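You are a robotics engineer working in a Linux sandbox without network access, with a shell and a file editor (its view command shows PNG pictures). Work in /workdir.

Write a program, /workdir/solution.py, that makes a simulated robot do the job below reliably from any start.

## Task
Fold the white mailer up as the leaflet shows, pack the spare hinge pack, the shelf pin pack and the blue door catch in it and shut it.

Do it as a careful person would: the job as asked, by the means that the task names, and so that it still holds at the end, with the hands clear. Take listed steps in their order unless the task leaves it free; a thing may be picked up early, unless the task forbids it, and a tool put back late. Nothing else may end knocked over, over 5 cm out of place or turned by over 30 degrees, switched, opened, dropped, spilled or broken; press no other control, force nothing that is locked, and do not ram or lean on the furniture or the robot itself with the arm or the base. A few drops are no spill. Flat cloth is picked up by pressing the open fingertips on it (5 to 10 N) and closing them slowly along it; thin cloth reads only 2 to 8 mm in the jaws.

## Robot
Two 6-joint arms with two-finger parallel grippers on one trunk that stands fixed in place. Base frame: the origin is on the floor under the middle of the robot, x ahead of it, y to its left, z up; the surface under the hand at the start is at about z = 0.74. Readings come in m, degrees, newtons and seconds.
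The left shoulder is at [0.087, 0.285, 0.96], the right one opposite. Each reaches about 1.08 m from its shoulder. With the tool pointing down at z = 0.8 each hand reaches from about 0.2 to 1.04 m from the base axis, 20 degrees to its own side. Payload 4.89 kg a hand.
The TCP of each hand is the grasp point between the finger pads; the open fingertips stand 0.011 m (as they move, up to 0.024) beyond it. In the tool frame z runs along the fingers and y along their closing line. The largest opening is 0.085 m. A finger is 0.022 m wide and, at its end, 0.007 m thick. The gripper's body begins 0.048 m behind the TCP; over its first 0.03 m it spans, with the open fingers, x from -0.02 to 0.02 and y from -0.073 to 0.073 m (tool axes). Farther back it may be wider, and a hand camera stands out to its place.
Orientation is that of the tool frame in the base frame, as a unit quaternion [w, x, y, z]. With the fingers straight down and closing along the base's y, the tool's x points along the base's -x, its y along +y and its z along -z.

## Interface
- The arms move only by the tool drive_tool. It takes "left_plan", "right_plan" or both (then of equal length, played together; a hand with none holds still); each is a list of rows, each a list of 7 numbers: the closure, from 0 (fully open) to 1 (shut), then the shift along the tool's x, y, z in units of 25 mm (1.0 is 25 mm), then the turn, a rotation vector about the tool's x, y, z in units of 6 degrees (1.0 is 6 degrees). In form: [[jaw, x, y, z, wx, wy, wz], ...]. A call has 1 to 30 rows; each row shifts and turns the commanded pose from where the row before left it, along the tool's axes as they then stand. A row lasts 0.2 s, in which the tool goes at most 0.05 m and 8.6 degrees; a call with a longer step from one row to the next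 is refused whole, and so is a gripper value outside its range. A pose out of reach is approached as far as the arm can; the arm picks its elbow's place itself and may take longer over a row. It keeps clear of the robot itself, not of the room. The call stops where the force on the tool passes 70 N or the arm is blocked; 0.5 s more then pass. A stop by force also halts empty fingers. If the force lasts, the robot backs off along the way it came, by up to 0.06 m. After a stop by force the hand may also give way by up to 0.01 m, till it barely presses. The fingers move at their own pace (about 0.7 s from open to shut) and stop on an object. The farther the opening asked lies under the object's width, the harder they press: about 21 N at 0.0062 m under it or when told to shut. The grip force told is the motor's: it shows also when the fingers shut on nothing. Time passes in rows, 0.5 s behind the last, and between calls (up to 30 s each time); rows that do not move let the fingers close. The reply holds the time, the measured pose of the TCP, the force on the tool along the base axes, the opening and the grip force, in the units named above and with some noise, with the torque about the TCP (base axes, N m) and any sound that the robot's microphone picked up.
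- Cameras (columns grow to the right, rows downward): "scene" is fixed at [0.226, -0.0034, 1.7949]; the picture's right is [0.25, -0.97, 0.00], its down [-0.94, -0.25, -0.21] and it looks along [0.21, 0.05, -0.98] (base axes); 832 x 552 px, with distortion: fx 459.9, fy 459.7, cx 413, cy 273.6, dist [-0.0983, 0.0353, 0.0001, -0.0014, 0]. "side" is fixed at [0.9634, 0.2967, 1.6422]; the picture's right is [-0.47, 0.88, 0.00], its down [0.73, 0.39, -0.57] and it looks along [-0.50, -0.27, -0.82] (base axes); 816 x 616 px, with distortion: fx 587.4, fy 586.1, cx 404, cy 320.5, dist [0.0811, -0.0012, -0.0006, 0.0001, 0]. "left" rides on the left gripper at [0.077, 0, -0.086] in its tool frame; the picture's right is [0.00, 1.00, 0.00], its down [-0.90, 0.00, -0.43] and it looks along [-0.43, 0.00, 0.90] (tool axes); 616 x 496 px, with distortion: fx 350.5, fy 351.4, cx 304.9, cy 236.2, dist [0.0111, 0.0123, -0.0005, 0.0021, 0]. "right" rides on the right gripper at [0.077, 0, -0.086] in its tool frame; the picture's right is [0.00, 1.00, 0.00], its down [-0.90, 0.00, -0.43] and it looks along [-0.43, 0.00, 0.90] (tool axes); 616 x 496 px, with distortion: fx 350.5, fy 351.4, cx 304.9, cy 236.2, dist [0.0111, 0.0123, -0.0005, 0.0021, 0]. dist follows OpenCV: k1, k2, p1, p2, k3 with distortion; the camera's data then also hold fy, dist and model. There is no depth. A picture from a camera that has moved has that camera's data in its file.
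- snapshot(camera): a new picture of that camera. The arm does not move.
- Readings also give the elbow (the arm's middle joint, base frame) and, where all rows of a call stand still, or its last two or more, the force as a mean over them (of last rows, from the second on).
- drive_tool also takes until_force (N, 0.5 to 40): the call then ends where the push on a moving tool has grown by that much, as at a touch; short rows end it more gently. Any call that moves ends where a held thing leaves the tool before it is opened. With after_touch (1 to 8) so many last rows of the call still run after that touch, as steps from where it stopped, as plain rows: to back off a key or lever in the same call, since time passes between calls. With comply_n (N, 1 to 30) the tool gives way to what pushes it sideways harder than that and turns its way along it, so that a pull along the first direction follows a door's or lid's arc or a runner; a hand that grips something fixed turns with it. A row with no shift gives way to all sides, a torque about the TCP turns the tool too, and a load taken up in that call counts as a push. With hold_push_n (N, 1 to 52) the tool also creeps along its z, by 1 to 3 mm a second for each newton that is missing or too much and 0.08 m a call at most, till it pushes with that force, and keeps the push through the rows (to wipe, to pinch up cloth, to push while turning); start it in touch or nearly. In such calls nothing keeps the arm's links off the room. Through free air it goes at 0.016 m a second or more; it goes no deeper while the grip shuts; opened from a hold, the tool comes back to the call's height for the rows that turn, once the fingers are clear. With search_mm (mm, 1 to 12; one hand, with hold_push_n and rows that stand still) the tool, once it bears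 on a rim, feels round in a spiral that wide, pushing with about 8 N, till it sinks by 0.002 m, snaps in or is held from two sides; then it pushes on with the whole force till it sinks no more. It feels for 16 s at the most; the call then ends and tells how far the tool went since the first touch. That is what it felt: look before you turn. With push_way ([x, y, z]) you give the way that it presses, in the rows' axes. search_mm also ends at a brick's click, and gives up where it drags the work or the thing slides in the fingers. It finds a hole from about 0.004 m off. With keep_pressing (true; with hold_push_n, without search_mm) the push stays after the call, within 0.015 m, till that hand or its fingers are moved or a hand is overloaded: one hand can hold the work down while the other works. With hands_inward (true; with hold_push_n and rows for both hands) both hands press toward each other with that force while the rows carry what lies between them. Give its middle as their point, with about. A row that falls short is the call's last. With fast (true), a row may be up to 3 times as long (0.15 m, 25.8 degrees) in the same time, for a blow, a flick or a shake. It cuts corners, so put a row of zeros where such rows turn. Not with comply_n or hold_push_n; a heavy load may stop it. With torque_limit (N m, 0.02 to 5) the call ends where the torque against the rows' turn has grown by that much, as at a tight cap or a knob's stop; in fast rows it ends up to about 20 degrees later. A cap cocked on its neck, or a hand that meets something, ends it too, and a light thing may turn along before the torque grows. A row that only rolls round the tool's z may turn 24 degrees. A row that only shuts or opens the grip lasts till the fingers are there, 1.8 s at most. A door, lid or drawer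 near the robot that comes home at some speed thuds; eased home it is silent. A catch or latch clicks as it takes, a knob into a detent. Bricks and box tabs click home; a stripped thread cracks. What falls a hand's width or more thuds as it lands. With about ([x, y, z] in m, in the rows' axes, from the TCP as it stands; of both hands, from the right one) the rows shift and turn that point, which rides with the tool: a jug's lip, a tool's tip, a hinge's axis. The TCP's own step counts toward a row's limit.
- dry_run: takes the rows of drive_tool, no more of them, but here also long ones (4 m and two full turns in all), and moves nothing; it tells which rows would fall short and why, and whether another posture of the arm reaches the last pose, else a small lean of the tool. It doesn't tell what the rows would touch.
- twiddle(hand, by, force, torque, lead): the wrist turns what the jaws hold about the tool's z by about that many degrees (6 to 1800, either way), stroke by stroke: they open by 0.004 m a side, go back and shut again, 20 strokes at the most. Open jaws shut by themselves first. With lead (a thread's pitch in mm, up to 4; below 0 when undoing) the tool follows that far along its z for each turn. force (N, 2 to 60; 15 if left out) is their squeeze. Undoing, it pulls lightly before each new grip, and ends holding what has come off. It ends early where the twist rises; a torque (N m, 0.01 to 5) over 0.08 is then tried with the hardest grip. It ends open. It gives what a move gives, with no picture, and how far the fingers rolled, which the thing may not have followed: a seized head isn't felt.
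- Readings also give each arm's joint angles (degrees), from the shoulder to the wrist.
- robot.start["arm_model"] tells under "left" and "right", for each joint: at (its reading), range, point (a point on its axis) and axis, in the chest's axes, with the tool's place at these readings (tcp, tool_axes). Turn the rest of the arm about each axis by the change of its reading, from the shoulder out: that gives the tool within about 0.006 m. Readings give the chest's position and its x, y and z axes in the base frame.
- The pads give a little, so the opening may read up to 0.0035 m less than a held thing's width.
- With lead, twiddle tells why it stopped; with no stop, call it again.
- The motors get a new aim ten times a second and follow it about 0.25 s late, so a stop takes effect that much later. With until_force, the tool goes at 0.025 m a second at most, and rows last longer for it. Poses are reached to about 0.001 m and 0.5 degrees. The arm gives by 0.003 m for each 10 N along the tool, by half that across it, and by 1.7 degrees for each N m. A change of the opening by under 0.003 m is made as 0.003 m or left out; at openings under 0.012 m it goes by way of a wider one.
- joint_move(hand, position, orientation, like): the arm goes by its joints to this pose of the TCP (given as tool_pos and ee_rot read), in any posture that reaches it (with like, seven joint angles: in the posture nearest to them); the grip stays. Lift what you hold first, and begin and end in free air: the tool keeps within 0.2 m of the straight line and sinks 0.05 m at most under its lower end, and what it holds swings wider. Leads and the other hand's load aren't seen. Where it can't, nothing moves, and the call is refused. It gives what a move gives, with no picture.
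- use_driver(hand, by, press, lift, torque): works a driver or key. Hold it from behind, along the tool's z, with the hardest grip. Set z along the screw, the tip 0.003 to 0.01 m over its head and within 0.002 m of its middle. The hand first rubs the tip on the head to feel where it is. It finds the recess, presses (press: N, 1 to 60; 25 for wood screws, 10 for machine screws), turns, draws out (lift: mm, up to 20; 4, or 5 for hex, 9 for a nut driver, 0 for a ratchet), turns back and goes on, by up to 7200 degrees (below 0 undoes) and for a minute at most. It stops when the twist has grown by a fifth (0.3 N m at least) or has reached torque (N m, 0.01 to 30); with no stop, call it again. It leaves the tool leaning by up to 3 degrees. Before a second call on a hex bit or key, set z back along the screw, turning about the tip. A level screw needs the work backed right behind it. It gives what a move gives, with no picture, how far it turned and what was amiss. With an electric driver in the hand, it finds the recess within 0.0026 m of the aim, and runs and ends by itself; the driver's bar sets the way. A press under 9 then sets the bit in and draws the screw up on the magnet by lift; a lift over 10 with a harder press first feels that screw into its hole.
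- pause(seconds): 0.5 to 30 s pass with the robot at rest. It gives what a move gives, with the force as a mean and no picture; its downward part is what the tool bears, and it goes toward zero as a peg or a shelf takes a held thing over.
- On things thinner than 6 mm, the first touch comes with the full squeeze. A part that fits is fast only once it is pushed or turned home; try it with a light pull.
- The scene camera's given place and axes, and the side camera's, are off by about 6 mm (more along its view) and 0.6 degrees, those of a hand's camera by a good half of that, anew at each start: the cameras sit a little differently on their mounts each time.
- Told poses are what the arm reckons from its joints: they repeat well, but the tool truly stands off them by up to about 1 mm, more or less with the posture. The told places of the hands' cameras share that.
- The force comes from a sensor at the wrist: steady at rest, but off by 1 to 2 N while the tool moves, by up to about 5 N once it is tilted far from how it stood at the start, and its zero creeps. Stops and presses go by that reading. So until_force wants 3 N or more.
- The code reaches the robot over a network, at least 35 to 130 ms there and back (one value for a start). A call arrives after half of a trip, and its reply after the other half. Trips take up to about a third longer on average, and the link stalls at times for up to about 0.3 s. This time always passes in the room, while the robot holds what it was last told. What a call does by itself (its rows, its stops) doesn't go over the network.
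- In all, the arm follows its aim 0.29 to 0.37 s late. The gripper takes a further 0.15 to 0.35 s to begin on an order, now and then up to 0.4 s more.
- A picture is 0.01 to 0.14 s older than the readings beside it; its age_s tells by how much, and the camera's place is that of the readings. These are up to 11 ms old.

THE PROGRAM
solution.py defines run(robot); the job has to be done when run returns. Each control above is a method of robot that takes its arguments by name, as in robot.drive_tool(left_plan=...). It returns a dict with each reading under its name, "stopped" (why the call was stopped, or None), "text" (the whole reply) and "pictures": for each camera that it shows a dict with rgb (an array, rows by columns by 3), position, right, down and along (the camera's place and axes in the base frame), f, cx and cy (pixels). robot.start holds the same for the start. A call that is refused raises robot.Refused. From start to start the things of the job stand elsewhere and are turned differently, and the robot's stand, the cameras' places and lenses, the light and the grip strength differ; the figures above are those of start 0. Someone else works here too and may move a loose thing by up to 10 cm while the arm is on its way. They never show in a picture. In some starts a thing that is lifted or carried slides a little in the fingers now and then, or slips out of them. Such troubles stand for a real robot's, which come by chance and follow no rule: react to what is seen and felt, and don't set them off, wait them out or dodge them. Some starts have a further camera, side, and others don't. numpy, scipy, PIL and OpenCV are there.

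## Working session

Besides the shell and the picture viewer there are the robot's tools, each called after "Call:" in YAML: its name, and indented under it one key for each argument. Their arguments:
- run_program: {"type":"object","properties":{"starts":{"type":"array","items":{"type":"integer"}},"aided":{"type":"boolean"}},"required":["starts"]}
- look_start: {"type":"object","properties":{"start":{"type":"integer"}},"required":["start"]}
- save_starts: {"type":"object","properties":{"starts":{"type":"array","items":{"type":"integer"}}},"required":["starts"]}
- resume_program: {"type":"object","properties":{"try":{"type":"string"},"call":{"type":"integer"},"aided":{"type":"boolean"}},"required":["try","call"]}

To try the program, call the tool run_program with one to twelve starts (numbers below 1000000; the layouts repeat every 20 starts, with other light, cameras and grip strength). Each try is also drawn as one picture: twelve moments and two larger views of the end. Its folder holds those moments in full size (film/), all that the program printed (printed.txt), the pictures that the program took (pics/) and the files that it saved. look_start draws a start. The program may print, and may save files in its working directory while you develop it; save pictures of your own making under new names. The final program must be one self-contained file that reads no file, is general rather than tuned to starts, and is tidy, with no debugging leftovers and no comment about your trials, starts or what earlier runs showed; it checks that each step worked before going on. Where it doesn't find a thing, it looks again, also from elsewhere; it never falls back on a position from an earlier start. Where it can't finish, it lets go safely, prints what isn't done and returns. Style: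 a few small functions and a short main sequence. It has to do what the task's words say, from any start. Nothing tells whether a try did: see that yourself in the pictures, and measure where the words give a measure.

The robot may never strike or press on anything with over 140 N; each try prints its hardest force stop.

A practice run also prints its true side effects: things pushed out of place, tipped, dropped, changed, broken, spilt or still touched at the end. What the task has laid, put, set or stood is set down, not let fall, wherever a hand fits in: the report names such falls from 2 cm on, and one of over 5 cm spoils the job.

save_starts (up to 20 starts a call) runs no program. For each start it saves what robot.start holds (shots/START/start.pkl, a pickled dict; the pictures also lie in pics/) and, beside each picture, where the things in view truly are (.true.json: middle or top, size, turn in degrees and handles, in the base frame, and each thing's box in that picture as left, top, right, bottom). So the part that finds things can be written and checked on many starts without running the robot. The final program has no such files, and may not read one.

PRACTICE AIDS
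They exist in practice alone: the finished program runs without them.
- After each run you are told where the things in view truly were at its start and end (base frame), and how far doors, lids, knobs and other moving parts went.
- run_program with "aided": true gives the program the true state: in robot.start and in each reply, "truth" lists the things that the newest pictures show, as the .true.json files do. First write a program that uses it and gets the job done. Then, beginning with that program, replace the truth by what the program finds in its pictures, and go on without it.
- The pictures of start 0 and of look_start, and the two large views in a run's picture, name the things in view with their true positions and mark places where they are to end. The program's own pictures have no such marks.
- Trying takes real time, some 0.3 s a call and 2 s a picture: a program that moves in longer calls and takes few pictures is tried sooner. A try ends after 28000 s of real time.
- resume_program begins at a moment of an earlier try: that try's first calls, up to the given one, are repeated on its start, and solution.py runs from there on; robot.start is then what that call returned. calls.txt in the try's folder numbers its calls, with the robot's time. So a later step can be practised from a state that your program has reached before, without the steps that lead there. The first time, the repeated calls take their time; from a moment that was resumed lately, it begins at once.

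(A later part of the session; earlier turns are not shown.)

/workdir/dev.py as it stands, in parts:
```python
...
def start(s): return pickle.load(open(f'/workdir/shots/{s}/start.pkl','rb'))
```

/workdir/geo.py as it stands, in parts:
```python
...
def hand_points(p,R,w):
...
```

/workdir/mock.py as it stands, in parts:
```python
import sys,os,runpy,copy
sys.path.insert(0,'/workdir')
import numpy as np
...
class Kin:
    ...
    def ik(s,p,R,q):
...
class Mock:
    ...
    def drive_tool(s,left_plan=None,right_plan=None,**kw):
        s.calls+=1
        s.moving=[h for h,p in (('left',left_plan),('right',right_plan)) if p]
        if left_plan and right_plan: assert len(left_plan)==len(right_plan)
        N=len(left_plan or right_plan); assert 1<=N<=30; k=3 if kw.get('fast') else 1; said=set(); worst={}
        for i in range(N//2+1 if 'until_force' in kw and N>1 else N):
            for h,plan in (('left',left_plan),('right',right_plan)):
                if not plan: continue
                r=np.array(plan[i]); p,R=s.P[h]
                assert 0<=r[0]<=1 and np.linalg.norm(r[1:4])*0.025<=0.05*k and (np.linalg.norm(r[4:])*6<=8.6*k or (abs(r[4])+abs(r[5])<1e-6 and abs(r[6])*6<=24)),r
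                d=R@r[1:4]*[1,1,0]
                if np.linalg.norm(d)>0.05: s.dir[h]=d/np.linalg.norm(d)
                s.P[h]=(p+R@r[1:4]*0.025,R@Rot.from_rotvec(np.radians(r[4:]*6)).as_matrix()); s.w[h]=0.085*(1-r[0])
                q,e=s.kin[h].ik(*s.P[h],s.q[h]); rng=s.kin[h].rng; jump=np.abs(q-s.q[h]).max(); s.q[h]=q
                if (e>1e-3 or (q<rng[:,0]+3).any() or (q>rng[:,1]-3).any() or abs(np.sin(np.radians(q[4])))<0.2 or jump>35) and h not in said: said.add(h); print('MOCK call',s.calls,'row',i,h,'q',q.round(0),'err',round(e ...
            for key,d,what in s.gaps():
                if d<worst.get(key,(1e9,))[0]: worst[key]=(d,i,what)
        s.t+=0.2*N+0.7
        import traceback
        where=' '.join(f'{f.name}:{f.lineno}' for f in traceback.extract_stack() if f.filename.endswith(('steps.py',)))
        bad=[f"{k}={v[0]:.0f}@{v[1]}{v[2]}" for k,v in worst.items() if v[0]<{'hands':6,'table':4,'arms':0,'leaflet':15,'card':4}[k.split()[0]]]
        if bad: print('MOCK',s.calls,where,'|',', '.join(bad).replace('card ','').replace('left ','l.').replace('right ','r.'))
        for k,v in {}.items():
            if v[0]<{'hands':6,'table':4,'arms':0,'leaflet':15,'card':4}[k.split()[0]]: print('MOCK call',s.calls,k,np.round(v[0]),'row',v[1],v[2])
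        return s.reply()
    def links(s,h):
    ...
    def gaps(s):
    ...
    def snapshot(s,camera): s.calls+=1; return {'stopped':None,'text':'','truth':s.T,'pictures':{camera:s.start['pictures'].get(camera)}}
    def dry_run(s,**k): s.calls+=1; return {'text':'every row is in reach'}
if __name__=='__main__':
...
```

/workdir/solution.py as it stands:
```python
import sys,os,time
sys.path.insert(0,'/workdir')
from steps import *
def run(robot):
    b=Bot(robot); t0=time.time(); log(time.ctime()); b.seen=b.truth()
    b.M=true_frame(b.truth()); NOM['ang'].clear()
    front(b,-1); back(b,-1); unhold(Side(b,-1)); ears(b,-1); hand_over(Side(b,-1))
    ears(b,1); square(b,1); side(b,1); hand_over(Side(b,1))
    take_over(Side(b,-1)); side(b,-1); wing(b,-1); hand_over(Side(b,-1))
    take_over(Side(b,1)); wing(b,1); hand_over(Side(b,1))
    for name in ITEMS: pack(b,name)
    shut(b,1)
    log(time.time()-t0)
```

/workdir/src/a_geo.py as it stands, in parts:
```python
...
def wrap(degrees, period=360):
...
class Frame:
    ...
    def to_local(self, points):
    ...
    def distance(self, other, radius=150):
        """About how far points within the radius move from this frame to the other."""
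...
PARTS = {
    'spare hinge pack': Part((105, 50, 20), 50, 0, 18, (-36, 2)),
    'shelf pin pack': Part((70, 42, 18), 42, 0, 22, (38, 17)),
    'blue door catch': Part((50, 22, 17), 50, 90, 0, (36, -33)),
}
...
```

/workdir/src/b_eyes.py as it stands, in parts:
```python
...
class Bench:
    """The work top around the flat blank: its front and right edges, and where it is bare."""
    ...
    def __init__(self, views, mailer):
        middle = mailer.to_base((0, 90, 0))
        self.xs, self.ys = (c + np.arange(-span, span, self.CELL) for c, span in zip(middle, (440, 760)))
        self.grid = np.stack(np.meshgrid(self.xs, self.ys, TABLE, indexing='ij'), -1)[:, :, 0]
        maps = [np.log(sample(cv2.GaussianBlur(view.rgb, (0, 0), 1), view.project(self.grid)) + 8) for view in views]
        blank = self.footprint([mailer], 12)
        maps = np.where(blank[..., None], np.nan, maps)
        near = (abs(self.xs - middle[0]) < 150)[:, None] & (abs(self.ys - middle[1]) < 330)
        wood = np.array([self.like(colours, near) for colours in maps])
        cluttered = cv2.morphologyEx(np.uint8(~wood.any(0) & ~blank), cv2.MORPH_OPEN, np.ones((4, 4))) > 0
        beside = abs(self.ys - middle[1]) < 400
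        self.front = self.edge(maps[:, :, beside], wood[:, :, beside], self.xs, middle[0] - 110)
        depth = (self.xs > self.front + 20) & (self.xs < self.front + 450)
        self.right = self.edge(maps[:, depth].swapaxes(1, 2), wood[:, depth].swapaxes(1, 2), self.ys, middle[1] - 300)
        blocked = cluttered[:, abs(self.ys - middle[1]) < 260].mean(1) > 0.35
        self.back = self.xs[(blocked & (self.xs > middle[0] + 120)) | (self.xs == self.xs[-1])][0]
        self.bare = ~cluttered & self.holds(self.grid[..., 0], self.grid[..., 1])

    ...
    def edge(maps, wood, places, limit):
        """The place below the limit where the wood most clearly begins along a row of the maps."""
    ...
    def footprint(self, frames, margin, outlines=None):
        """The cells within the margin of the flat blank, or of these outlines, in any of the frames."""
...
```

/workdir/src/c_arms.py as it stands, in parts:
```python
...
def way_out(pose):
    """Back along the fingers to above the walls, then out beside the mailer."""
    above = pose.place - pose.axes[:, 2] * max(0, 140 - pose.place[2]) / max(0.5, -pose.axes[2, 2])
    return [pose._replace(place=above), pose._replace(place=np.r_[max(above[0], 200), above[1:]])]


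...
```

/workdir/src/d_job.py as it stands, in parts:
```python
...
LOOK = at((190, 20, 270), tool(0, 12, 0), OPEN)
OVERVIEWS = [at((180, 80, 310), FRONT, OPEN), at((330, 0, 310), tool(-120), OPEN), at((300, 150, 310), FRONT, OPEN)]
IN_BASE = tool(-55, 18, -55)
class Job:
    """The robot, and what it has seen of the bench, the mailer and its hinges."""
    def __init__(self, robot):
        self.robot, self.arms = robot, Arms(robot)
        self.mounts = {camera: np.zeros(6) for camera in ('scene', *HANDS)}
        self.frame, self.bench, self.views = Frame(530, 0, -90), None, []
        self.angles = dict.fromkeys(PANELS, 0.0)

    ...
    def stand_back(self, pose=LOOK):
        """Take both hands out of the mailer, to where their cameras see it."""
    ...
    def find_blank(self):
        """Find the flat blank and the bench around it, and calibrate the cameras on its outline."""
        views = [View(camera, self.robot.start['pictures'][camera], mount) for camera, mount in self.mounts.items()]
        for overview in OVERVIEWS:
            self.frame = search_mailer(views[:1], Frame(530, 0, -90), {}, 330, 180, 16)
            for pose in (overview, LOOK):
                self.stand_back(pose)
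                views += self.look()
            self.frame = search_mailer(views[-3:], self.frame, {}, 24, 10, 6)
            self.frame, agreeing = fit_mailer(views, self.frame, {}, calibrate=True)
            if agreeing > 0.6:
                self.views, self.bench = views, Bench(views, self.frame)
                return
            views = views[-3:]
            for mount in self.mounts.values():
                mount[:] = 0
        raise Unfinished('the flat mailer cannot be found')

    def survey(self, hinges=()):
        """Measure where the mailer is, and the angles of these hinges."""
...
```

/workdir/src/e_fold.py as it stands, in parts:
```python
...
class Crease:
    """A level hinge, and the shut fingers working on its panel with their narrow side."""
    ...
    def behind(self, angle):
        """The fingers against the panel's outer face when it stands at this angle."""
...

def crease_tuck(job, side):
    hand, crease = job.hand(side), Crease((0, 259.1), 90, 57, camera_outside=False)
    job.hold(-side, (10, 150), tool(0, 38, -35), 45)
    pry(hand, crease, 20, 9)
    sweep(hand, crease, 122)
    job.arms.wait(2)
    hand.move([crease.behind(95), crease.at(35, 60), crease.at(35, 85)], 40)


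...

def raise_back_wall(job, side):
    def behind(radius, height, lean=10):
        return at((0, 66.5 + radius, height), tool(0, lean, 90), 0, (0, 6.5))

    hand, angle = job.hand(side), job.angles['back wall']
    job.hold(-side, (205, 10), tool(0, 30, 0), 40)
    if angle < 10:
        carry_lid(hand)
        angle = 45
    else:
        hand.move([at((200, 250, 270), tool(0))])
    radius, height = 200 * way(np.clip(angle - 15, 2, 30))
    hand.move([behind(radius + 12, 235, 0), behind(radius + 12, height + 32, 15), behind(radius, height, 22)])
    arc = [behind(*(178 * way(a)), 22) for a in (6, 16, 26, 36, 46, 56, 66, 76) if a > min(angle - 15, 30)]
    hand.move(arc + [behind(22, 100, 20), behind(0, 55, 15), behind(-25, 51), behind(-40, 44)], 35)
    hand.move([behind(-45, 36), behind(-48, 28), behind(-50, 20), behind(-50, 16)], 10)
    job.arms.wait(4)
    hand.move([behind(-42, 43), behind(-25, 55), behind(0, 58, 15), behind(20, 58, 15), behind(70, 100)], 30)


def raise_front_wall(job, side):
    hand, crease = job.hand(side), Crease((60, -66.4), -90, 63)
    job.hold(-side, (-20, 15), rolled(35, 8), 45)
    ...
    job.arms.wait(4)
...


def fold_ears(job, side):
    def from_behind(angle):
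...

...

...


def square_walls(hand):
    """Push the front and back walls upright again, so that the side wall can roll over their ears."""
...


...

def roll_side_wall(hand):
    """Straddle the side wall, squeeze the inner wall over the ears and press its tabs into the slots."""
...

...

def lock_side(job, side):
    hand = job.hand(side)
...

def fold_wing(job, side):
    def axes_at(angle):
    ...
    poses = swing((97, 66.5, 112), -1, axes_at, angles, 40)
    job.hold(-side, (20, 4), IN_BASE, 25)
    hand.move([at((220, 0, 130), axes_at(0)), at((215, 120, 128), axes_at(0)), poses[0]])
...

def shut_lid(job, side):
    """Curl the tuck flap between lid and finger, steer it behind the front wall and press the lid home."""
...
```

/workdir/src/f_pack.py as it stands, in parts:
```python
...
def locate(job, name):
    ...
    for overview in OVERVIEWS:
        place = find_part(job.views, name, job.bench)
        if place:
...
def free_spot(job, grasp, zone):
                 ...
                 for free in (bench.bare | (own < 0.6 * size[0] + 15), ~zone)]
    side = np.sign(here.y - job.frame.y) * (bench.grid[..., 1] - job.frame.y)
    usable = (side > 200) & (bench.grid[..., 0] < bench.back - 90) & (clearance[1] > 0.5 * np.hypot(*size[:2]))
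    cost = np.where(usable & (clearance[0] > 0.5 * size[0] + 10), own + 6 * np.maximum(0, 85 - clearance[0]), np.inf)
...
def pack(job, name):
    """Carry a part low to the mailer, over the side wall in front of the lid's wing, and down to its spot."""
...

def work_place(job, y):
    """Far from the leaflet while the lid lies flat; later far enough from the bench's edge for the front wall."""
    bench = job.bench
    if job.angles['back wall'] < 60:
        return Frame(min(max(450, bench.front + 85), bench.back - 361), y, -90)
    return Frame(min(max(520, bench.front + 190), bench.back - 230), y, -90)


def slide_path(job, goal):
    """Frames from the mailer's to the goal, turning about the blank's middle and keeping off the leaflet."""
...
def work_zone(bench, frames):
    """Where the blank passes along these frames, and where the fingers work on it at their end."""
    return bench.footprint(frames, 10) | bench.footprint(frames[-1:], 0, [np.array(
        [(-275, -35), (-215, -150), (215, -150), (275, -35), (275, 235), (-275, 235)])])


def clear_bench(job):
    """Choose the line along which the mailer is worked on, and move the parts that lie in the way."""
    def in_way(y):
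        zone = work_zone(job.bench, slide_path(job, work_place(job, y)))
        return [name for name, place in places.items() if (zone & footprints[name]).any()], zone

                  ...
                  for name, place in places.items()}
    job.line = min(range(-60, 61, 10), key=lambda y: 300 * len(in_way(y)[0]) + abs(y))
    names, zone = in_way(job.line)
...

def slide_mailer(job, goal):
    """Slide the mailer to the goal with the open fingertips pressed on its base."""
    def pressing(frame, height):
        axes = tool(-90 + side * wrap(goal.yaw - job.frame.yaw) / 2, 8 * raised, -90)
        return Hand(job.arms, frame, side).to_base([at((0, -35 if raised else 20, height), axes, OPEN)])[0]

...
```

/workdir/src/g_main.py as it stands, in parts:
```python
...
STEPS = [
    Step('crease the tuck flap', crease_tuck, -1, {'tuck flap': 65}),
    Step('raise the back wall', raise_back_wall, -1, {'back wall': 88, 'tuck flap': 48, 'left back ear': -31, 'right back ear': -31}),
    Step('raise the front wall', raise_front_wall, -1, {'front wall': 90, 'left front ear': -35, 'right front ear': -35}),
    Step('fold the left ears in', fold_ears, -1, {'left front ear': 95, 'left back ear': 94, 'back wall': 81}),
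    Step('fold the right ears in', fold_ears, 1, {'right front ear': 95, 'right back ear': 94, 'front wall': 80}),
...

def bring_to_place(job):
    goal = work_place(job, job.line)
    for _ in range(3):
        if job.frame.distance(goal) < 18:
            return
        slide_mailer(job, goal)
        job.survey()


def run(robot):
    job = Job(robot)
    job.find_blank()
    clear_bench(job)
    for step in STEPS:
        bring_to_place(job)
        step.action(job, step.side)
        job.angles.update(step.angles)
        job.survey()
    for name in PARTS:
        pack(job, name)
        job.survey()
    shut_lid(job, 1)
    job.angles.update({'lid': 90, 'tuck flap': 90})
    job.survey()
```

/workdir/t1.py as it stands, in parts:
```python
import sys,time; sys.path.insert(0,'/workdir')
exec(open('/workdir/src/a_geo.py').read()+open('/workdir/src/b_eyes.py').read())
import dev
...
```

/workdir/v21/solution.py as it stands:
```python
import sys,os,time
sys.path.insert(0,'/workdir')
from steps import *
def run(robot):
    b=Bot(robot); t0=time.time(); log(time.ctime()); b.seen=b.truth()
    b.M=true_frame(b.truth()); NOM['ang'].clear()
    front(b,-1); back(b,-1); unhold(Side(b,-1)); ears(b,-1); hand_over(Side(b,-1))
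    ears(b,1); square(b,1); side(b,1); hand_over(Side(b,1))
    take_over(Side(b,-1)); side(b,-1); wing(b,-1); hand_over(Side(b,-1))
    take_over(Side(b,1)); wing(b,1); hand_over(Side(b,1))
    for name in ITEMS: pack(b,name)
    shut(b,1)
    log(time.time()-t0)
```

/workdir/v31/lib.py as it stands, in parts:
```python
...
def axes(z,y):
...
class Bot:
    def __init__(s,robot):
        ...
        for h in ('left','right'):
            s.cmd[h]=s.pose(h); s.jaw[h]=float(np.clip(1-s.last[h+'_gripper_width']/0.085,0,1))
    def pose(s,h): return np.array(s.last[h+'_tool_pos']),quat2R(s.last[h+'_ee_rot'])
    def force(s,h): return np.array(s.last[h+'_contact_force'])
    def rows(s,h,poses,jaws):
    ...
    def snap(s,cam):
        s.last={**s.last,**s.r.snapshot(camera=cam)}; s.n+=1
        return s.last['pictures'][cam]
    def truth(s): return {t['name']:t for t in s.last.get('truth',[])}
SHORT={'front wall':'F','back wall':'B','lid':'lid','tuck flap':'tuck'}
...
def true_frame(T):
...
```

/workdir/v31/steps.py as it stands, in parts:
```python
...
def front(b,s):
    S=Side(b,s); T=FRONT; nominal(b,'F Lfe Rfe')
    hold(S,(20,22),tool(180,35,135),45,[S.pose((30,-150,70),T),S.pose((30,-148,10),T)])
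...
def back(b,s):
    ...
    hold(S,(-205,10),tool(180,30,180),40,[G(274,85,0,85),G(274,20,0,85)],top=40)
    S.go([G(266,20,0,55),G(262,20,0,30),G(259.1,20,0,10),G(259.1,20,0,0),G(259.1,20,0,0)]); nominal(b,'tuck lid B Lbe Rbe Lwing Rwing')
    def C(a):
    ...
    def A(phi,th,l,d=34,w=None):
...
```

```bash
cd /workdir && cat > devtail.py <<'EOF'


# ================================================================ DEV ONLY
import sys, os, pickle, inspect, time, traceback
sys.path.insert(0, '/workdir')
from lib import true_frame as _tf, SHORT as _SHORT
_D = {'n': 0, 'T': {}, 'ang': {}, 'job': None}
def _log(*a):
    with open('log.txt', 'a') as f: print(*a, file=f)
def print(*a, _p=print, **k):
    _p(*a, **k)
    if 'file' not in k: _log('PRINT', *a)
def _where():
    fr = [f for f in inspect.stack(0) if f.filename == __file__ and not f.function.startswith(('_', '<')) and f.function not in ('move', 'run', 'call')]
    return '<'.join(f.function for f in fr[:2])
def _truth(reply):
    T = {t['name']: t for t in reply.get('truth', [])}; _D['T'].update(T); out = []
    for k, v in _SHORT.items():
        t = T.get('white mailer ' + k)
        if t and abs(t['now'] - _D['ang'].get(k, 0)) > 2.5: _D['ang'][k] = t['now']; out.append(f"{v}={t['now']:.0f}")
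    m = T.get('white mailer')
    if m and _D['job']:
        d = _D['job'].frame.to_local(np.array(m['centre']) * 1000)[:2]; y = wrap(m['yaw'] - _D['job'].frame.yaw)
        now = np.r_[d, 2 * y, m['tilt']]
        if np.abs(now - _D.get('off', 0)).max() > 2.2: _D['off'] = now; out.append(f"M({d[0]:.0f},{d[1]:.0f},{y:.0f},t{m['tilt']})")
    return ' '.join(out)
def _true_frame():
    M = _tf(_D['T']); return Frame(M.o[0] * 1000, M.o[1] * 1000, M.yaw)
def _true_angles(): return {k: _D['T']['white mailer ' + k]['now'] for k in _SHORT if 'white mailer ' + k in _D['T']}
class _Proxy:
    def __init__(s, r): s.r = r; s.start = r.start; s.Refused = r.Refused; _truth(r.start)
    def __getattr__(s, name):
        def call(**k):
            r = getattr(s.r, name)(**k); _D['n'] += 1; job = _D['job']
            if name == 'snapshot':
                ch = _truth(r); p = dict(r['pictures'][k['camera']])
                if ch: _log('   ', ch)
                if not os.environ.get('MOCK'):
                    p['rgb'] = cv2.imencode('.png', np.asarray(p['rgb']))[1]
                    with open('looks.pkl', 'ab') as f: pickle.dump(dict(n=_D['n'], where=_where(), camera=k['camera'], picture=p, truth=dict(_D['T']), mounts=job.mounts, frame=(job.frame.x, job.frame.y, job.frame.yaw), angles=dict(job.angles)), f)
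            elif name == 'dry_run':
                if 'short' in r['text']: _log(f"[{_D['n']}] dry {_where()} {r['text'][:110]}")
            else:
                o = ''
                for h in HANDS:
                    if h + '_plan' in k:
                        F = np.array(r[h + '_contact_force']) @ job.frame.axes
                        o += f" {h[0]}" + (f"F{F[0]:.0f},{F[1]:.0f},{F[2]:.0f}" if np.abs(F).max() > 2.5 else '') + (f" w{r[h + '_gripper_width'] * 1000:.0f}" if 1.5 < r[h + '_gripper_width'] * 1000 < 84 else '')
                t = [l[:150] for l in r['text'].split('\n') if 'heard' in l or 'short' in l]
                _log(f"[{_D['n']}] {r['clock']:.0f}s {_where()}{o} {_truth(r)} {'STOP ' + r['stopped'][:75] if r['stopped'] else ''} {t or ''}".rstrip())
            return r
        return call
def _report(job, tag):
    o = f'== {tag} @{_D["n"]} frame {job.frame.x:.0f} {job.frame.y:.0f} {job.frame.yaw:.1f}'
    if 'white mailer' in _D['T']:
        G = _true_frame(); d = G.to_local(job.frame.origin); A = _true_angles()
        o += f' err {d[0]:.1f} {d[1]:.1f} {wrap(job.frame.yaw - G.yaw):.2f} ' + ' '.join(f'{_SHORT[k]}:{job.angles[k]:.0f}/{A[k]:.0f}' for k in A if abs(job.angles[k] - A[k]) > 6)
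        if DEV.get('trust'): job.frame = G; job.angles.update(A)
    else: o += ' ' + ' '.join(f'{_SHORT[k]}={v:.0f}' for k, v in job.angles.items() if abs(v) > 3)
    _log(o)
    with open(f'state{_D["n"]}.pkl', 'wb') as f: pickle.dump(dict(frame=(job.frame.x, job.frame.y, job.frame.yaw), angles=job.angles, mounts=job.mounts, bench=job.bench and job.bench.__dict__, line=getattr(job, 'line', 0)), f)
def _after(cls, name):
    old = getattr(cls, name)
    def _new(job, *a, **k):
        r = old(job, *a, **k); _report(job, name); return r
    setattr(cls, name, _new)
_after(Job, 'survey'); _after(Job, 'find_blank')
_init = Job.__init__
def _new_init(job, robot):
    _init(job, robot); _D['job'] = job
Job.__init__ = _new_init
_fit = fit_mailer
def fit_mailer(*a, **k):
    r = _fit(*a, **k); _log(f'    fit {_where()[11:]} q={r[1]:.2f} d={r[0].distance(a[1], 100):.1f}'); return r
if DEV.get('trust'):
    _confirm = Job.confirm
    def confirm(job, side):
        try: _confirm(job, side)
        except Hitch: _log('    confirm would fail')
    Job.confirm = confirm
_run = run
def run(robot):
    _log(time.ctime())
    try: (DEV.get('run') or _run)(_Proxy(robot))
    except Exception: _log(traceback.format_exc()); raise
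    _log('END', time.ctime())
def _resume(robot, path):
    S = pickle.load(open(path, 'rb')); job = Job(robot); job.frame = Frame(*S['frame']); job.angles = S['angles']; job.mounts = S['mounts']; job.line = S['line']
    job.bench = Bench.__new__(Bench); job.bench.__dict__.update(S['bench']); job.survey(); return job
EOF
cat > build <<'EOF'
#!/bin/bash
# build            -> final solution.py ; build "DEV={...}" [extra.py] -> with the dev tail
cd /workdir
cat src/[a-z]_*.py > final.py
if [ -z "$1" ]; then cp final.py solution.py; else { cat final.py; echo; echo "$1"; cat devtail.py; [ -n "$2" ] && cat "$2"; } > solution.py; fi
python3 -m py_compile solution.py && wc -l solution.py
EOF
chmod +x build
cat > mock2.py <<'EOF'
"""kinematic mock for the final-form program: python3 mock2.py START [x y back]"""
import sys,os,copy,traceback
sys.path.insert(0,'/workdir'); os.environ['MOCK']='1'
import numpy as np, dev, geo, lib, mock
from mock import Mock,Rot
from scipy.spatial import cKDTree
S={'__file__':'/workdir/final.py'}
exec(compile(open('/workdir/final.py').read(),'/workdir/final.py','exec'),S)
Frame=S['Frame']; FAST=os.environ.get('FAST')
XE=[283,273,436,314,422,395,229,324,368,344,371,371,385,337,320,269,229,232,297,371]
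PLAY={'crease_tuck':'tuck','raise_back_wall':'tuck lid B Lbe Rbe Lwing Rwing','raise_front_wall':'F Lfe Rfe','fold_ears':'#be #fe','square_walls':'F #wing','lock_side':'#iw #wt #ow','fold_wing':'#wing','shut_lid':'lid tuck Lwing Rwing Lwt Low Liw Lfe'}
class M2(Mock):
    def stack(s): return [f for f in traceback.extract_stack() if f.filename.endswith('final.py')]
    def reply(s,**k):
        r=Mock.reply(s,**k); names=[f.name for f in s.stack()]
        for h in s.kin:
            if 'press' in names: r[h+'_contact_force']=[0,0,40]; r[h+'_tool_pos']=list(s.P[h][0])
            elif 'pry' not in names: r[h+'_contact_force']=[0,0,0]; r[h+'_tool_pos']=list(s.P[h][0])
            if 'pinch' in names: r[h+'_gripper_width']=0.003
        if 'roll_side_wall' in names: r['text']='click' if s.calls%3==0 else ''
        return r
    def bad(s,h,q,e):
        rng=s.kin[h].rng; return e>1e-3 or (q<rng[:,0]+3).any() or (q>rng[:,1]-3).any() or q[2]>156 or abs(np.sin(np.radians(q[4])))<0.2
    def dry_run(s,**k):
        (key,plan),=k.items(); h=key[:-5]; p,R=s.P[h]; q=s.q[h].copy()
        for r in np.array(plan):
            for t in range(8):
                p=p+R@(Rot.from_rotvec(np.radians(r[4:]*6*t/8)).as_matrix().T@r[1:4])*0.025/8; R=R@Rot.from_rotvec(np.radians(r[4:]*6/8)).as_matrix(); q,e=s.kin[h].ik(p,R,q)
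                if s.bad(h,q,e): return {'text':'would fall short'}
        return {'text':'every row is in reach'}
    def drive_tool(s,left_plan=None,right_plan=None,**kw):
        s.calls+=1; s.moving=[h for h,p in (('left',left_plan),('right',right_plan)) if p]; N=len(left_plan or right_plan); assert 1<=N<=30
        if left_plan and right_plan: assert len(left_plan)==len(right_plan)
        worst={}; said=[]; st=s.stack(); where='<'.join(f'{f.name}:{f.lineno}' for f in st[::-1] if f.name not in('move','run'))[:60]
        for i in range(N):
            for h,plan in (('left',left_plan),('right',right_plan)):
                if not plan: continue
                r=np.array(plan[i]); p,R=s.P[h]
                assert 0<=r[0]<=1 and np.linalg.norm(r[1:4])*0.025<=0.05 and np.linalg.norm(r[4:])*6<=8.6,r
                d=R@r[1:4]*[1,1,0]
                if np.linalg.norm(d)>0.05: s.dir[h]=d/np.linalg.norm(d)
                s.P[h]=(p+R@r[1:4]*0.025,R@Rot.from_rotvec(np.radians(r[4:]*6)).as_matrix()); s.w[h]=0.085*(1-r[0])
                q,e=s.kin[h].ik(*s.P[h],s.q[h]); jump=np.abs(q-s.q[h]).max(); s.q[h]=q
                if (s.bad(h,q,e) or jump>35) and h not in said: said.append(h); print('REACH',where,'row',i,h,q.round(0),round(e,4),round(jump))
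            if FAST!='2':
                for key,d,what in s.gaps2([f.name for f in st]):
                    if d<worst.get(key,(1e9,))[0]: worst[key]=(d,i,what)
        s.t+=0.2*N+0.7
        bad=[f"{k}={v[0]:.0f}@{v[1]}{v[2]}" for k,v in worst.items() if v[0]<{'hands':6,'table':4,'arms':0,'leaflet':12,'card':3}[k.split()[0]]]
        if bad: print('NEAR',where,'|',', '.join(bad).replace('card ','').replace('left ','l.').replace('right ','r.'))
        return s.reply()
    def gaps2(s,names):
        import lib2
        job=s.job; N=lib2.NOM; N['b']=None
        if not FAST and 'slide_mailer' not in names or (not FAST and not s.sliding()):
            N['b']=type('B',(),{'M':lib.Frame(job.frame.x/1e3,job.frame.y/1e3,job.frame.yaw)}); N['ang']={lib.SHORT[k]:v for k,v in job.angles.items() if k in lib.SHORT}
            key=next((n for n in names[::-1] if n in PLAY),None); N['play']=PLAY[key].replace('#','R' if s.side>0 else 'L').split() if key and 'hold' not in names else []
        out=s.gaps()
        for h in s.moving:
            Q=np.vstack(list(geo.hand_points(*s.P[h],s.w[h]).values()))*1e3; L=s.links(h)*1e3
            for P,r in ((Q,0),(L,50)):
                z=P[:,2]-740; d=np.maximum((job.bench.back+0.36*np.minimum(z,265)-P[:,0])*0.94,z-265) if job.bench else [99]
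                out.append(('leaflet '+h,np.min(d)-r,''))
        return out
    def sliding(s): return min(s.P[h][0][2] for h in s.moving)<0.79
def main(n,place=None):
    m=M2(n); m.side=1; Job=S['Job']; T=dev.truth(n); G=lib.true_frame(T); J={}
    class B: pass
    def find_blank(job):
        m.job=job; job.frame=Frame(G.o[0]*1e3,G.o[1]*1e3,G.yaw); views=[S['View'](c,m.start['pictures'][c],mt) for c,mt in job.mounts.items()]
        job.frame,_=S['fit_mailer'](views,job.frame,{},True); job.views=views; job.bench=S['Bench'](views,job.frame); job.bench.front=XE[n%20]
        for name in S['PARTS']: J[name]=S['find_part'](views,name,job.bench)
        for pose in (S['OVERVIEWS'][0],S['LOOK']): job.stand_back(pose)
    Job.find_blank=find_blank; Job.survey=lambda job,*a,**k:job.stand_back(); Job.confirm=lambda job,side:None; Job.look=lambda job,*c:[]
    hand=Job.hand
    S['find_part']0 if False else None
main=None
EOF
python3 - <<'EOF'
s=open('/workdir/mock2.py').read()
s=s[:s.index("    hand=Job.hand")]+'''    fp=S['find_part']; S['find_part']=lambda views,name,bench:J[name] if name in J else fp(views,name,bench)
    hold=Job.hold
    def hold2(job,side,*a,**k): m.side=-side; return hold(job,side,*a,**k)
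    Job.hold=hold2
    pick=S['pick_up']; down=S['set_down']; pose=S['Arms'].pose
    def pick2(job,name):
        S['Arms'].pose=lambda a,h:pose(a,h)._replace(gap=S['PARTS'][name].grip); g=pick(job,name); S['Arms'].pose=pose; J['held']=name
        print('pick',name,'at %.0f %.0f %.0f'%(g.frame.x,g.frame.y,g.frame.yaw),g.hand,'lean',g.lean); return g
    def down2(arms,grasp,frame,*a):
        J[J['held']]=Frame(frame.x,frame.y,frame.yaw+90-grasp.part.turn)
        if len(a)<2: print('  aside to %.0f %.0f'%(frame.x,frame.y))
        return down(arms,grasp,frame,*a)
    S['pick_up']=pick2; S['set_down']=down2; slide=S['slide_mailer']
    def slide2(job,goal): print('slide %.0f %.0f %.0f -> %.0f %.0f'%(job.frame.x,job.frame.y,job.frame.yaw,goal.x,goal.y),'front',job.bench.front,'back',round(job.bench.back)); slide(job,goal)
    S['slide_mailer']=slide2
    if 'seen' in S: S['seen']=lambda *a:True
    if os.environ.get('LINE'):
        cb=S['clear_bench']
        def cb2(job): job.line=float(os.environ['LINE'])
        S['clear_bench']=cb2
    S['run'](m); print('start',n,'calls',m.calls,'time',round(m.t))
if __name__=='__main__': main(int(sys.argv[1]))
'''
open('/workdir/mock2.py','w').write(s)
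EOF
./build "DEV={'trust':1}" && time python3 mock2.py 14 2>&1 | cut -c1-220 | head -70
```

```text
1172 solution.py
pick spare hinge pack at 739 191 -78 left lean 10
  aside to 636 336
slide 483 -84 -55 -> 450 0 front 320 back 844
slide 450 0 -90 -> 520 0 front 320 back 844
NEAR hold:595<raise_front_wall:715 | r.cam-tuck=2@15
NEAR raise_front_wall:718 | hands=2@3palm
NEAR lift:476<stand_back:555 | r.arm-tuck=2@0
NEAR stand_back:557 | r.cam-tuck=-1@1, r.arm-tuck=2@0
NEAR overfold:665<fold_ears:739 | l.link-F=2@11
NEAR overfold:665<fold_ears:739 | r.link-F=2@11
NEAR roll_side_wall:788<lock_side:810 | r.pad-Rbe=-1@7, r.link-Rfe=-0@7
NEAR roll_side_wall:789<lock_side:810 | r.pad-Rfe=3@5, r.link-Rfe=-1@4, r.pad-Rbe=-1@2, r.link-Rbe=-1@9, r.palm-Rfe=0@9
NEAR roll_side_wall:792<lock_side:810 | r.pad-Rfe=2@2, r.link-Rfe=-1@1, r.palm-Rfe=-1@1, r.pad-Rbe=-1@2, r.link-Rbe=-1@2
NEAR roll_side_wall:792<lock_side:810 | r.palm-F=3@1, r.pad-Rfe=1@1, r.link-Rfe=-1@1, r.palm-Rfe=-1@0, r.pad-Rbe=-1@0, r.link-Rbe=-0@0
NEAR roll_side_wall:796<lock_side:810 | r.palm-F=3@0, r.palm-Rfe=-1@0
NEAR roll_side_wall:788<lock_side:810 | l.pad-Lbe=-1@6, l.link-Lfe=-1@7, l.pad-Lfe=1@7
NEAR roll_side_wall:789<lock_side:810 | l.pad-Lfe=-1@4, l.link-Lfe=-1@9, l.pad-Lbe=-1@2, l.link-Lbe=-1@9, l.palm-Lfe=2@9
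NEAR roll_side_wall:792<lock_side:810 | l.pad-Lfe=-1@2, l.link-Lfe=-1@2, l.palm-Lfe=-1@0, l.pad-Lbe=-1@0, l.link-Lbe=-1@2
NEAR roll_side_wall:792<lock_side:810 | l.pad-Lfe=-1@0, l.link-Lfe=-1@0, l.palm-Lfe=-1@0, l.pad-Lbe=-1@0, l.link-Lbe=-1@1
NEAR roll_side_wall:796<lock_side:810 | l.palm-Lfe=-0@0
NEAR hold:595<fold_wing:820 | l.link-Lwing=2@12
NEAR lift:476<stand_back:555 | l.link-Lwing=2@0
NEAR stand_back:557 | l.link-Lwing=2@0
pick spare hinge pack at 636 336 -90 left lean 10
NEAR set_down:927<pack:974 | l.link-Lwt=3@0, l.link-Liw=3@0
pick shelf pin pack at 479 -387 -90 right lean 10
pick blue door catch at 637 -454 -140 right lean 10
NEAR set_down:922<pack:974 | r.link-F=3@3
NEAR set_down:927<pack:974 | r.link-F=3@0, r.link-Rwt=3@0, r.link-Riw=3@0
NEAR hold:597<shut_lid:846 | l.pad-Low=-1@1, l.pad-Lwt=-1@1, l.pad-Liw=-1@1, l.pad-Lfe=0@1
NEAR press:466<hold:598<shut_lid:846 | l.pad-Lfe=0@0, l.pad-Low=-1@0, l.pad-Lwt=-1@0, l.pad-Liw=-1@0
start 14 calls 205 time 477
real	0m14.235s
user	0m13.958s
sys	0m0.227s
```

```bash
cd /workdir && python3 - <<'EOF'
import re
def sub(f,a,b):
    s=open(f).read(); assert a in s,(f,a); open(f,'w').write(s.replace(a,b))
sub('src/c_arms.py','''    """Back along the fingers to above the walls, then out beside the mailer."""
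    above = pose.place - pose.axes[:, 2] * max(0, 140 - pose.place[2]) / max(0.5, -pose.axes[2, 2])
''','''    """Back along the fingers to above the walls, away from the raised lid, then out beside the mailer."""
    above = pose.place - pose.axes[:, 2] * max(0, 140 - pose.place[2]) / max(0.5, -pose.axes[2, 2])
    if pose.place[0] < 150 and pose.place[1] < 60:
        above[1] = min(above[1], -40)
''')
sub('src/e_fold.py','Crease((60, -66.4), -90, 63)','Crease((70, -66.4), -90, 63)')
sub('src/e_fold.py','job.hold(-side, (20, 4), IN_BASE, 25)','job.hold(-side, (14, 0), IN_BASE, 25)')
sub('src/a_geo.py','(-36, 2)','(-34, 2)'); sub('src/a_geo.py','(38, 17)','(38, 19)'); sub('src/a_geo.py','(36, -33)','(34, -31)')
EOF
./build "DEV={'trust':1}" && python3 mock2.py 14 2>&1 | grep -v roll_side | cut -c1-200 | head -40; for n in 0 1 2 3 4 5 6 7 8 9; do echo $n; done | xargs -P2 -I{} sh -c 'FAST=1 python3 mock2.py {} > /tmp/m{}.txt 2>&1'; for n in 0 1 2 3 4 5 6 7 8 9; do echo "--- $n"; grep -v "^pick.*lean 10" /tmp/m$n.txt | cut -c1-170 | head -12; done
```

```text
1174 solution.py
pick spare hinge pack at 739 191 -78 left lean 10
  aside to 636 336
slide 483 -84 -55 -> 450 0 front 320 back 844
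slide 450 0 -90 -> 520 0 front 320 back 844
NEAR lift:476<stand_back:557 | r.arm-tuck=2@0
NEAR overfold:667<fold_ears:741 | l.link-F=2@11
NEAR overfold:667<fold_ears:741 | r.link-F=2@11
pick spare hinge pack at 636 336 -90 left lean 10
pick shelf pin pack at 479 -387 -90 right lean 10
pick blue door catch at 637 -454 -140 right lean 10
NEAR hold:599<shut_lid:848 | l.pad-Low=-1@1, l.pad-Lwt=-1@1, l.pad-Liw=-1@1, l.pad-Lfe=0@1
NEAR press:466<hold:600<shut_lid:848 | l.pad-Lfe=0@0, l.pad-Low=-1@0, l.pad-Lwt=-1@0, l.pad-Liw=-1@0
start 14 calls 205 time 478
--- 0
  aside to 697 -300
  aside to 405 -304
slide 435 69 -96 -> 428 0 front 283 back 789
NEAR pry:626<crease_tuck:675 | leaflet left=7@19
NEAR pry:628<crease_tuck:675 | leaflet left=7@1
NEAR sweep:645<crease_tuck:676 | leaflet left=8@2
slide 428 0 -90 -> 520 0 front 283 back 789
pick spare hinge pack at 367 417 -57 left lean -15
  aside to 425 416
Traceback (most recent call last):
  File "/workdir/mock2.py", line 96, in <module>
    if __name__=='__main__': main(int(sys.argv[1]))
--- 1
slide 455 94 -64 -> 430 20 front 273 back 791
NEAR pry:626<crease_tuck:675 | leaflet left=7@19
NEAR pry:628<crease_tuck:675 | leaflet left=7@1
NEAR sweep:645<crease_tuck:676 | leaflet left=8@2
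slide 430 20 -90 -> 520 20 front 273 back 791
start 1 calls 196 time 457
--- 2
  aside to 545 336
slide 585 -131 -62 -> 521 0 front 436 back 937
REACH raise_back_wall:707 row 6 left [ 19.  69.  20.  68.  83. -72.] 0.0047 4
slide 521 0 -90 -> 626 0 front 436 back 937
start 2 calls 205 time 483
--- 3
  aside to 534 -340
slide 528 -86 4 -> 450 -20 front 314 back 834
slide 450 -20 -90 -> 520 -20 front 314 back 834
start 3 calls 205 time 475
--- 4
slide 573 -9 -102 -> 507 30 front 422 back 941
slide 507 30 -90 -> 612 30 front 422 back 941
start 4 calls 196 time 456
--- 5
slide 544 -28 -110 -> 480 0 front 395 back 892
slide 480 0 -90 -> 585 0 front 395 back 892
start 5 calls 196 time 460
--- 6
  aside to 613 -301
slide 339 -37 -95 -> 384 0 front 229 back 745
NEAR pry:626<crease_tuck:675 | leaflet left=7@19
NEAR pry:628<crease_tuck:675 | leaflet left=7@1
NEAR sweep:645<crease_tuck:676 | leaflet left=8@2
slide 384 0 -90 -> 515 0 front 229 back 745
start 6 calls 205 time 477
--- 7
  aside to 715 -143
slide 510 160 -122 -> 450 30 front 324 back 847
slide 450 30 -90 -> 520 30 front 324 back 847
start 7 calls 205 time 474
--- 8
  aside to 469 -320
slide 552 63 -82 -> 453 0 front 368 back 889
slide 453 0 -90 -> 558 0 front 368 back 889
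start 8 calls 205 time 475
--- 9
  aside to 750 -177
  aside to 574 -305
slide 622 204 104 -> 450 0 front 344 back 842
slide 450 0 -90 -> 534 0 front 344 back 842
start 9 calls 214 time 502
```

```bash
cd /workdir && python3 - <<'EOF'
def sub(f,a,b):
    s=open(f).read(); assert a in s,(f,a); open(f,'w').write(s.replace(a,b))
sub('src/e_fold.py','behind(radius + 12, 235, 0)','behind(radius + 12, 235, -15)')
sub('src/f_pack.py','''def work_place(job, y):
    """Far from the leaflet while the lid lies flat; later far enough from the bench's edge for the front wall."""
    bench = job.bench
    if job.angles['back wall'] < 60:
        return Frame(min(max(450, bench.front + 85), bench.back - 361), y, -90)
    return Frame(min(max(520, bench.front + 190), bench.back - 230), y, -90)
''','''def work_places(bench, y):
    """Where the flat lid is clear of the leaflet; and where the front wall is well inside the bench's edge."""
    return (Frame(min(max(450, bench.front + 85), bench.back - 368), y, -90),
            Frame(min(max(520, bench.front + 190), bench.back - 230), y, -90))
''')
sub('src/f_pack.py','''    """Where the blank passes along these frames, and where the fingers work on it at their end."""
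    return bench.footprint(frames, 10) | bench.footprint(frames[-1:], 0, [np.array(
        [(-275, -35), (-215, -150), (215, -150), (275, -35), (275, 235), (-275, 235)])])
''','''    """Where the walls of the blank lie in these frames, and the fingers work on them."""
    half = [(185, -145), (250, -76), (275, -35), (275, 30), (250, 76), (185, 145)]
    return bench.footprint(frames, 0, [np.array(half + [(-x, y) for x, y in half[::-1]])])
''')
sub('src/f_pack.py','''        zone = work_zone(job.bench, slide_path(job, work_place(job, y)))
''','''        first, second = work_places(job.bench, y)
        zone = job.bench.footprint(slide_path(job, first), 12) | work_zone(
            job.bench, [Frame(x, y, -90) for x in np.linspace(first.x, second.x, 4)])
''')
sub('src/f_pack.py','''    side = np.sign(here.y - job.frame.y) * (bench.grid[..., 1] - job.frame.y)
    usable = (side > 200)''','''    side = np.sign(here.y - job.frame.y) * (bench.grid[..., 1] - job.line)
    usable = (side > 190)''')
sub('src/d_job.py',"self.frame, self.bench, self.views = Frame(530, 0, -90), None, []","self.frame, self.line, self.bench, self.views = Frame(530, 0, -90), 0, None, []")
sub('src/b_eyes.py',"        self.bare = ~cluttered","        self.front = max(self.front, self.back - 525)\n        self.bare = ~cluttered")
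s=open('src/g_main.py').read(); s=s[:s.index('def bring_to_place')]+'''def bring_to_place(job):
    goal = work_places(job.bench, job.line)[int(job.angles['back wall'] > 60)]
    for _ in range(3):
        if job.frame.distance(goal) < 18:
            return
        slide_mailer(job, goal)
        job.survey()


def run(robot):
    job = Job(robot)
    job.find_blank()
    clear_bench(job)
    for step in STEPS:
        for _ in range(2):
            try:
                bring_to_place(job)
                step.action(job, step.side)
            except Hitch as hitch:
                print(hitch)
            job.angles.update(step.angles)
            job.survey()
            if all(abs(job.angles[name] - angle) < 22 for name, angle in step.angles.items()):
                break
        else:
            return
    for name in PARTS:
        for _ in range(3):
            try:
                pack(job, name)
                break
            except Hitch as hitch:
                print(hitch)
            finally:
                job.survey()
    shut_lid(job, 1)
    job.angles.update({'lid': 90, 'tuck flap': 90})
    job.survey()
'''
open('src/g_main.py','w').write(s)
EOF
./build "DEV={'trust':1}"; L="0 2 10 11 12 13 15 16 17 18 19"; for n in $L; do echo $n; done | xargs -P2 -I{} sh -c 'FAST=1 python3 mock2.py {} > /tmp/m{}.txt 2>&1'; for n in $L; do echo "--- $n"; grep -v "^pick.*lean 10\|^start\|^slide.* -90 ->" /tmp/m$n.txt | cut -c1-170 | head -12; done
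```

```text
1189 solution.py
--- 0
  aside to 369 -260
slide 435 69 -96 -> 421 40 front 283 back 789
pick spare hinge pack at 367 417 -57 left lean -15
  aside to 425 416
the spare hinge pack has to be taken anew
--- 2
  aside to 545 336
slide 585 -131 -62 -> 521 0 front 436 back 937
REACH raise_back_wall:708 row 7 left [ 19.  77.   3.  60.  83. -72.] 0.0071 13
--- 10
  aside to 526 -318
  aside to 670 -258
slide 566 81 -110 -> 456 0 front 371 back 894
--- 11
slide 505 -35 -108 -> 456 -20 front 371 back 890
--- 12
slide 579 44 -60 -> 470 10 front 385 back 897
--- 13
slide 463 -33 -77 -> 450 -10 front 337 back 843
--- 15
Traceback (most recent call last):
  File "/workdir/mock2.py", line 96, in <module>
    if __name__=='__main__': main(int(sys.argv[1]))
                             ~~~~^^^^^^^^^^^^^^^^^^
  File "/workdir/mock2.py", line 95, in main
    S['run'](m); print('start',n,'calls',m.calls,'time',round(m.t))
    ~~~~~~~~^^^
  File "/workdir/final.py", line 1073, in run
    clear_bench(job)
    ~~~~~~~~~~~^^^^^
  File "/workdir/final.py", line 1017, in clear_bench
    places = {name: locate(job, name) for name in PARTS}
--- 16
  aside to 414 -303
slide 368 85 -67 -> 370 0 front 229 back 738
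pick spare hinge pack at 328 401 -142 left lean -15
  aside to 426 409
the spare hinge pack has to be taken anew
--- 17
slide 400 6 -105 -> 379 20 front 232 back 747
pick shelf pin pack at 322 -293 -147 right lean -15
  aside to 387 -249
the shelf pin pack has to be taken anew
--- 18
  aside to 598 369
slide 422 1 -69 -> 430 50 front 297 back 798
pick shelf pin pack at 362 -259 -95 right lean 0
--- 19
  aside to 467 -305
slide 553 93 -107 -> 456 0 front 371 back 891
```

```bash
cd /workdir && sed -i 's/bench.front + 85), bench.back - 368/bench.front + 65), bench.back - 368/; s/range(-60, 61, 10), key=lambda y: 300 \* len(in_way(y)\[0\]) + abs(y))/range(-20, 61, 10), key=lambda y: 300 * len(in_way(y)[0]) + abs(y - 20))/; s/(0, -35 if raised else 20, height)/(0, -25 if raised else 20, height)/' src/f_pack.py && ./build "DEV={'trust':1}"; for a in "2 -20" "2 60" "6 -20" "6 60"; do echo $a; done | xargs -P2 -L1 sh -c 'LINE=$1 python3 mock2.py $0 > /tmp/m$0_$1.txt 2>&1'; for f in 2_-20 2_60 6_-20 6_60; do echo "--- $f"; grep -v "^pick.*lean 10\|^start\|^slide.* -90 ->\|roll_side\|shut_lid\|link-F=2" /tmp/m$f.txt | cut -c1-170 | head -12; done
```

```text
1189 solution.py
--- 2_-20
slide 585 -131 -62 -> 501 -20 front 436 back 937
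NEAR lift:477<stand_back:558 | r.arm-tuck=2@0
--- 2_60
slide 585 -131 -62 -> 501 60 front 436 back 937
NEAR lift:477<stand_back:558 | r.arm-tuck=2@0
REACH stand_back:560 row 0 right [ 32. 112. -72.  32.  86. -58.] 0.0 3
NEAR stand_back:560 | table arm right=-35@6
--- 6_-20
slide 339 -37 -95 -> 377 -20 front 229 back 745
NEAR lift:477<stand_back:558 | r.arm-tuck=2@0
--- 6_60
slide 339 -37 -95 -> 377 60 front 229 back 745
NEAR lift:477<stand_back:558 | r.arm-tuck=2@0
```

```bash
cd /workdir && python3 - <<'EOF'
def sub(f,a,b):
    s=open(f).read(); assert a in s,(f,a); open(f,'w').write(s.replace(a,b))
sub('src/f_pack.py','''    """Where the flat lid is clear of the leaflet; and where the front wall is well inside the bench's edge."""
    return (Frame(min(max(450, bench.front + 65), bench.back - 368), y, -90),
            Frame(min(max(520, bench.front + 190), bench.back - 230), y, -90))
''','''    """Places with the flat lid clear of the leaflet, with the flat front wall well on the bench, and in easy reach."""
    first = min(max(450, bench.front + 65), bench.back - 368)
    second = min(max(520, bench.front + 190), bench.back - 230)
    return [Frame(x, y, -90) for x in (first, second, min(second, max(570, bench.front + 120)))]
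''')
sub('src/f_pack.py','first, second = work_places','first, second, _ = work_places')
sub('src/g_main.py',"[int(job.angles['back wall'] > 60)]","[sum(job.angles[wall] > 60 for wall in ('back wall', 'front wall'))]")
EOF
./build "DEV={'trust':1}"; for a in "2 60" "9 20"; do echo $a; done | xargs -P2 -L1 sh -c 'LINE=$1 python3 mock2.py $0 > /tmp/m$0_$1.txt 2>&1'; for f in 2_60 9_20; do echo "--- $f"; grep -v "^pick.*lean 10\|roll_side\|shut_lid\|link-F=2" /tmp/m$f.txt | cut -c1-170 | head -12; done
# smoke test of the dev build incl. real perception on start pictures
cat > smoke.py <<'EOF'
import sys,os,runpy; sys.path.insert(0,'/workdir'); os.environ['MOCK']='1'
import numpy as np, mock2, dev
class M(mock2.M2):
    def stack(s): return [f for f in mock2.traceback.extract_stack() if f.filename.endswith('solution.py')]
    def gaps2(s,n): return []
os.makedirs('/tmp/mock',exist_ok=True); os.chdir('/tmp/mock'); os.system('rm -f log.txt *.pkl')
m=M(int(sys.argv[1])); runpy.run_path('/workdir/solution.py')['run'](m)
EOF
timeout 500 python3 smoke.py 13 2>&1 | tail -8; head -40 /tmp/mock/log.txt | cut -c1-160
```

```text
1190 solution.py
--- 2_60
slide 585 -131 -62 -> 501 60 front 436 back 937
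slide 501 60 -90 -> 626 60 front 436 back 937
NEAR lift:477<stand_back:558 | r.arm-tuck=2@0
slide 626 60 -90 -> 570 60 front 436 back 937
start 2 calls 199 time 479
--- 9_20
slide 622 204 104 -> 450 20 front 344 back 842
slide 450 20 -90 -> 534 20 front 344 back 842
NEAR lift:477<stand_back:558 | r.arm-tuck=2@0
NEAR pick_up:905<pack:966 | r.link-tuck=0@18
NEAR pick_up:912<pack:966 | r.pad-F=-1@0, r.pad-Rfe=-1@0, r.pad-Row=-1@0, r.pad-Rwt=-1@0, r.pad-Riw=-1@0
NEAR pick_up:913<pack:966 | r.pad-F=-1@1, r.link-F=-1@1, r.pad-Rfe=-1@2, r.link-Rfe=-1@2, r.pad-Row=-1@0, r.link-Row=-1@2, r.pad-Rwt=-1@0, r.link-Rwt=-1@0, r.pad-Riw=-1@0
NEAR pick_up:915<pack:966 | r.pad-F=-1@0, r.link-F=-1@1, r.pad-Rfe=-1@0, r.link-Rfe=-1@0, r.pad-Row=-1@1, r.link-Row=-1@1, r.link-Rwt=-1@0, r.pad-Riw=-1@1, r.link-Riw=-1@
NEAR pick_up:905<pack:966 | r.cam-lid=-1@21, r.cam-tuck=-0@21
NEAR pick_up:912<pack:966 | r.cam-lid=-1@0
NEAR pick_up:913<pack:966 | r.cam-lid=-1@2, r.arm-lid=-0@2, r.arm-tuck=2@2, r.arm-Rwing=1@2
NEAR pick_up:915<pack:966 | r.cam-lid=-1@0, r.arm-lid=-0@0, r.arm-tuck=2@0, r.arm-Rwing=1@0
NEAR pack:975 | r.cam-lid=-1@0, r.cam-Rwing=-1@1
Mon Dec 28 12:44:51 2026
[1] 2s stand_back<find_blank l r M(2,-10,1,t0)
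[5] 6s stand_back<find_blank l r
    fit find_blank q=0.94 d=5.3
== find_blank @8 frame 463 -33 -77.2 err 2.8 -0.3 0.07 
[9] 11s slide_mailer<bring_to_place l M(0,0,0,t0)
    fit confirm q=0.92 d=3.1
[11] 12s slide_mailer<bring_to_place l
[12] 14s slide_mailer<bring_to_place l
[13] 15s slide_mailer<bring_to_place l
[14] 20s stand_back<survey l r M(20,13,13,t0)
    fit survey q=0.94 d=48.5
== survey @17 frame 463 -33 -77.2 err 2.8 -0.3 0.07 
[18] 25s slide_mailer<bring_to_place l M(0,0,0,t0)
    fit confirm q=0.92 d=3.1
[20] 26s slide_mailer<bring_to_place l
[21] 28s slide_mailer<bring_to_place l
[22] 29s slide_mailer<bring_to_place l
[23] 34s stand_back<survey l r M(20,13,13,t0)
    fit survey q=0.94 d=48.5
== survey @26 frame 463 -33 -77.2 err 2.8 -0.3 0.07 
[27] 39s slide_mailer<bring_to_place l M(0,0,0,t0)
    fit confirm q=0.92 d=3.1
[29] 40s slide_mailer<bring_to_place l
[30] 42s slide_mailer<bring_to_place l
[31] 43s slide_mailer<bring_to_place l
[32] 48s stand_back<survey l r M(20,13,13,t0)
    fit survey q=0.94 d=48.5
== survey @35 frame 463 -33 -77.2 err 2.8 -0.3 0.07 
[36] 51s hold<crease_tuck r M(0,0,0,t0)
    fit confirm q=0.93 d=2.9
[38] 52s hold<crease_tuck r
[39] 53s press<hold rF0,0,40
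[40] 58s pry<crease_tuck l
[41] 60s pry<crease_tuck lF-0,20,0
[42] 62s pry<crease_tuck l
[43] 63s sweep<crease_tuck l
[44] 66s sweep<crease_tuck l
[45] 68s wait<crease_tuck
[46] 70s crease_tuck l
```

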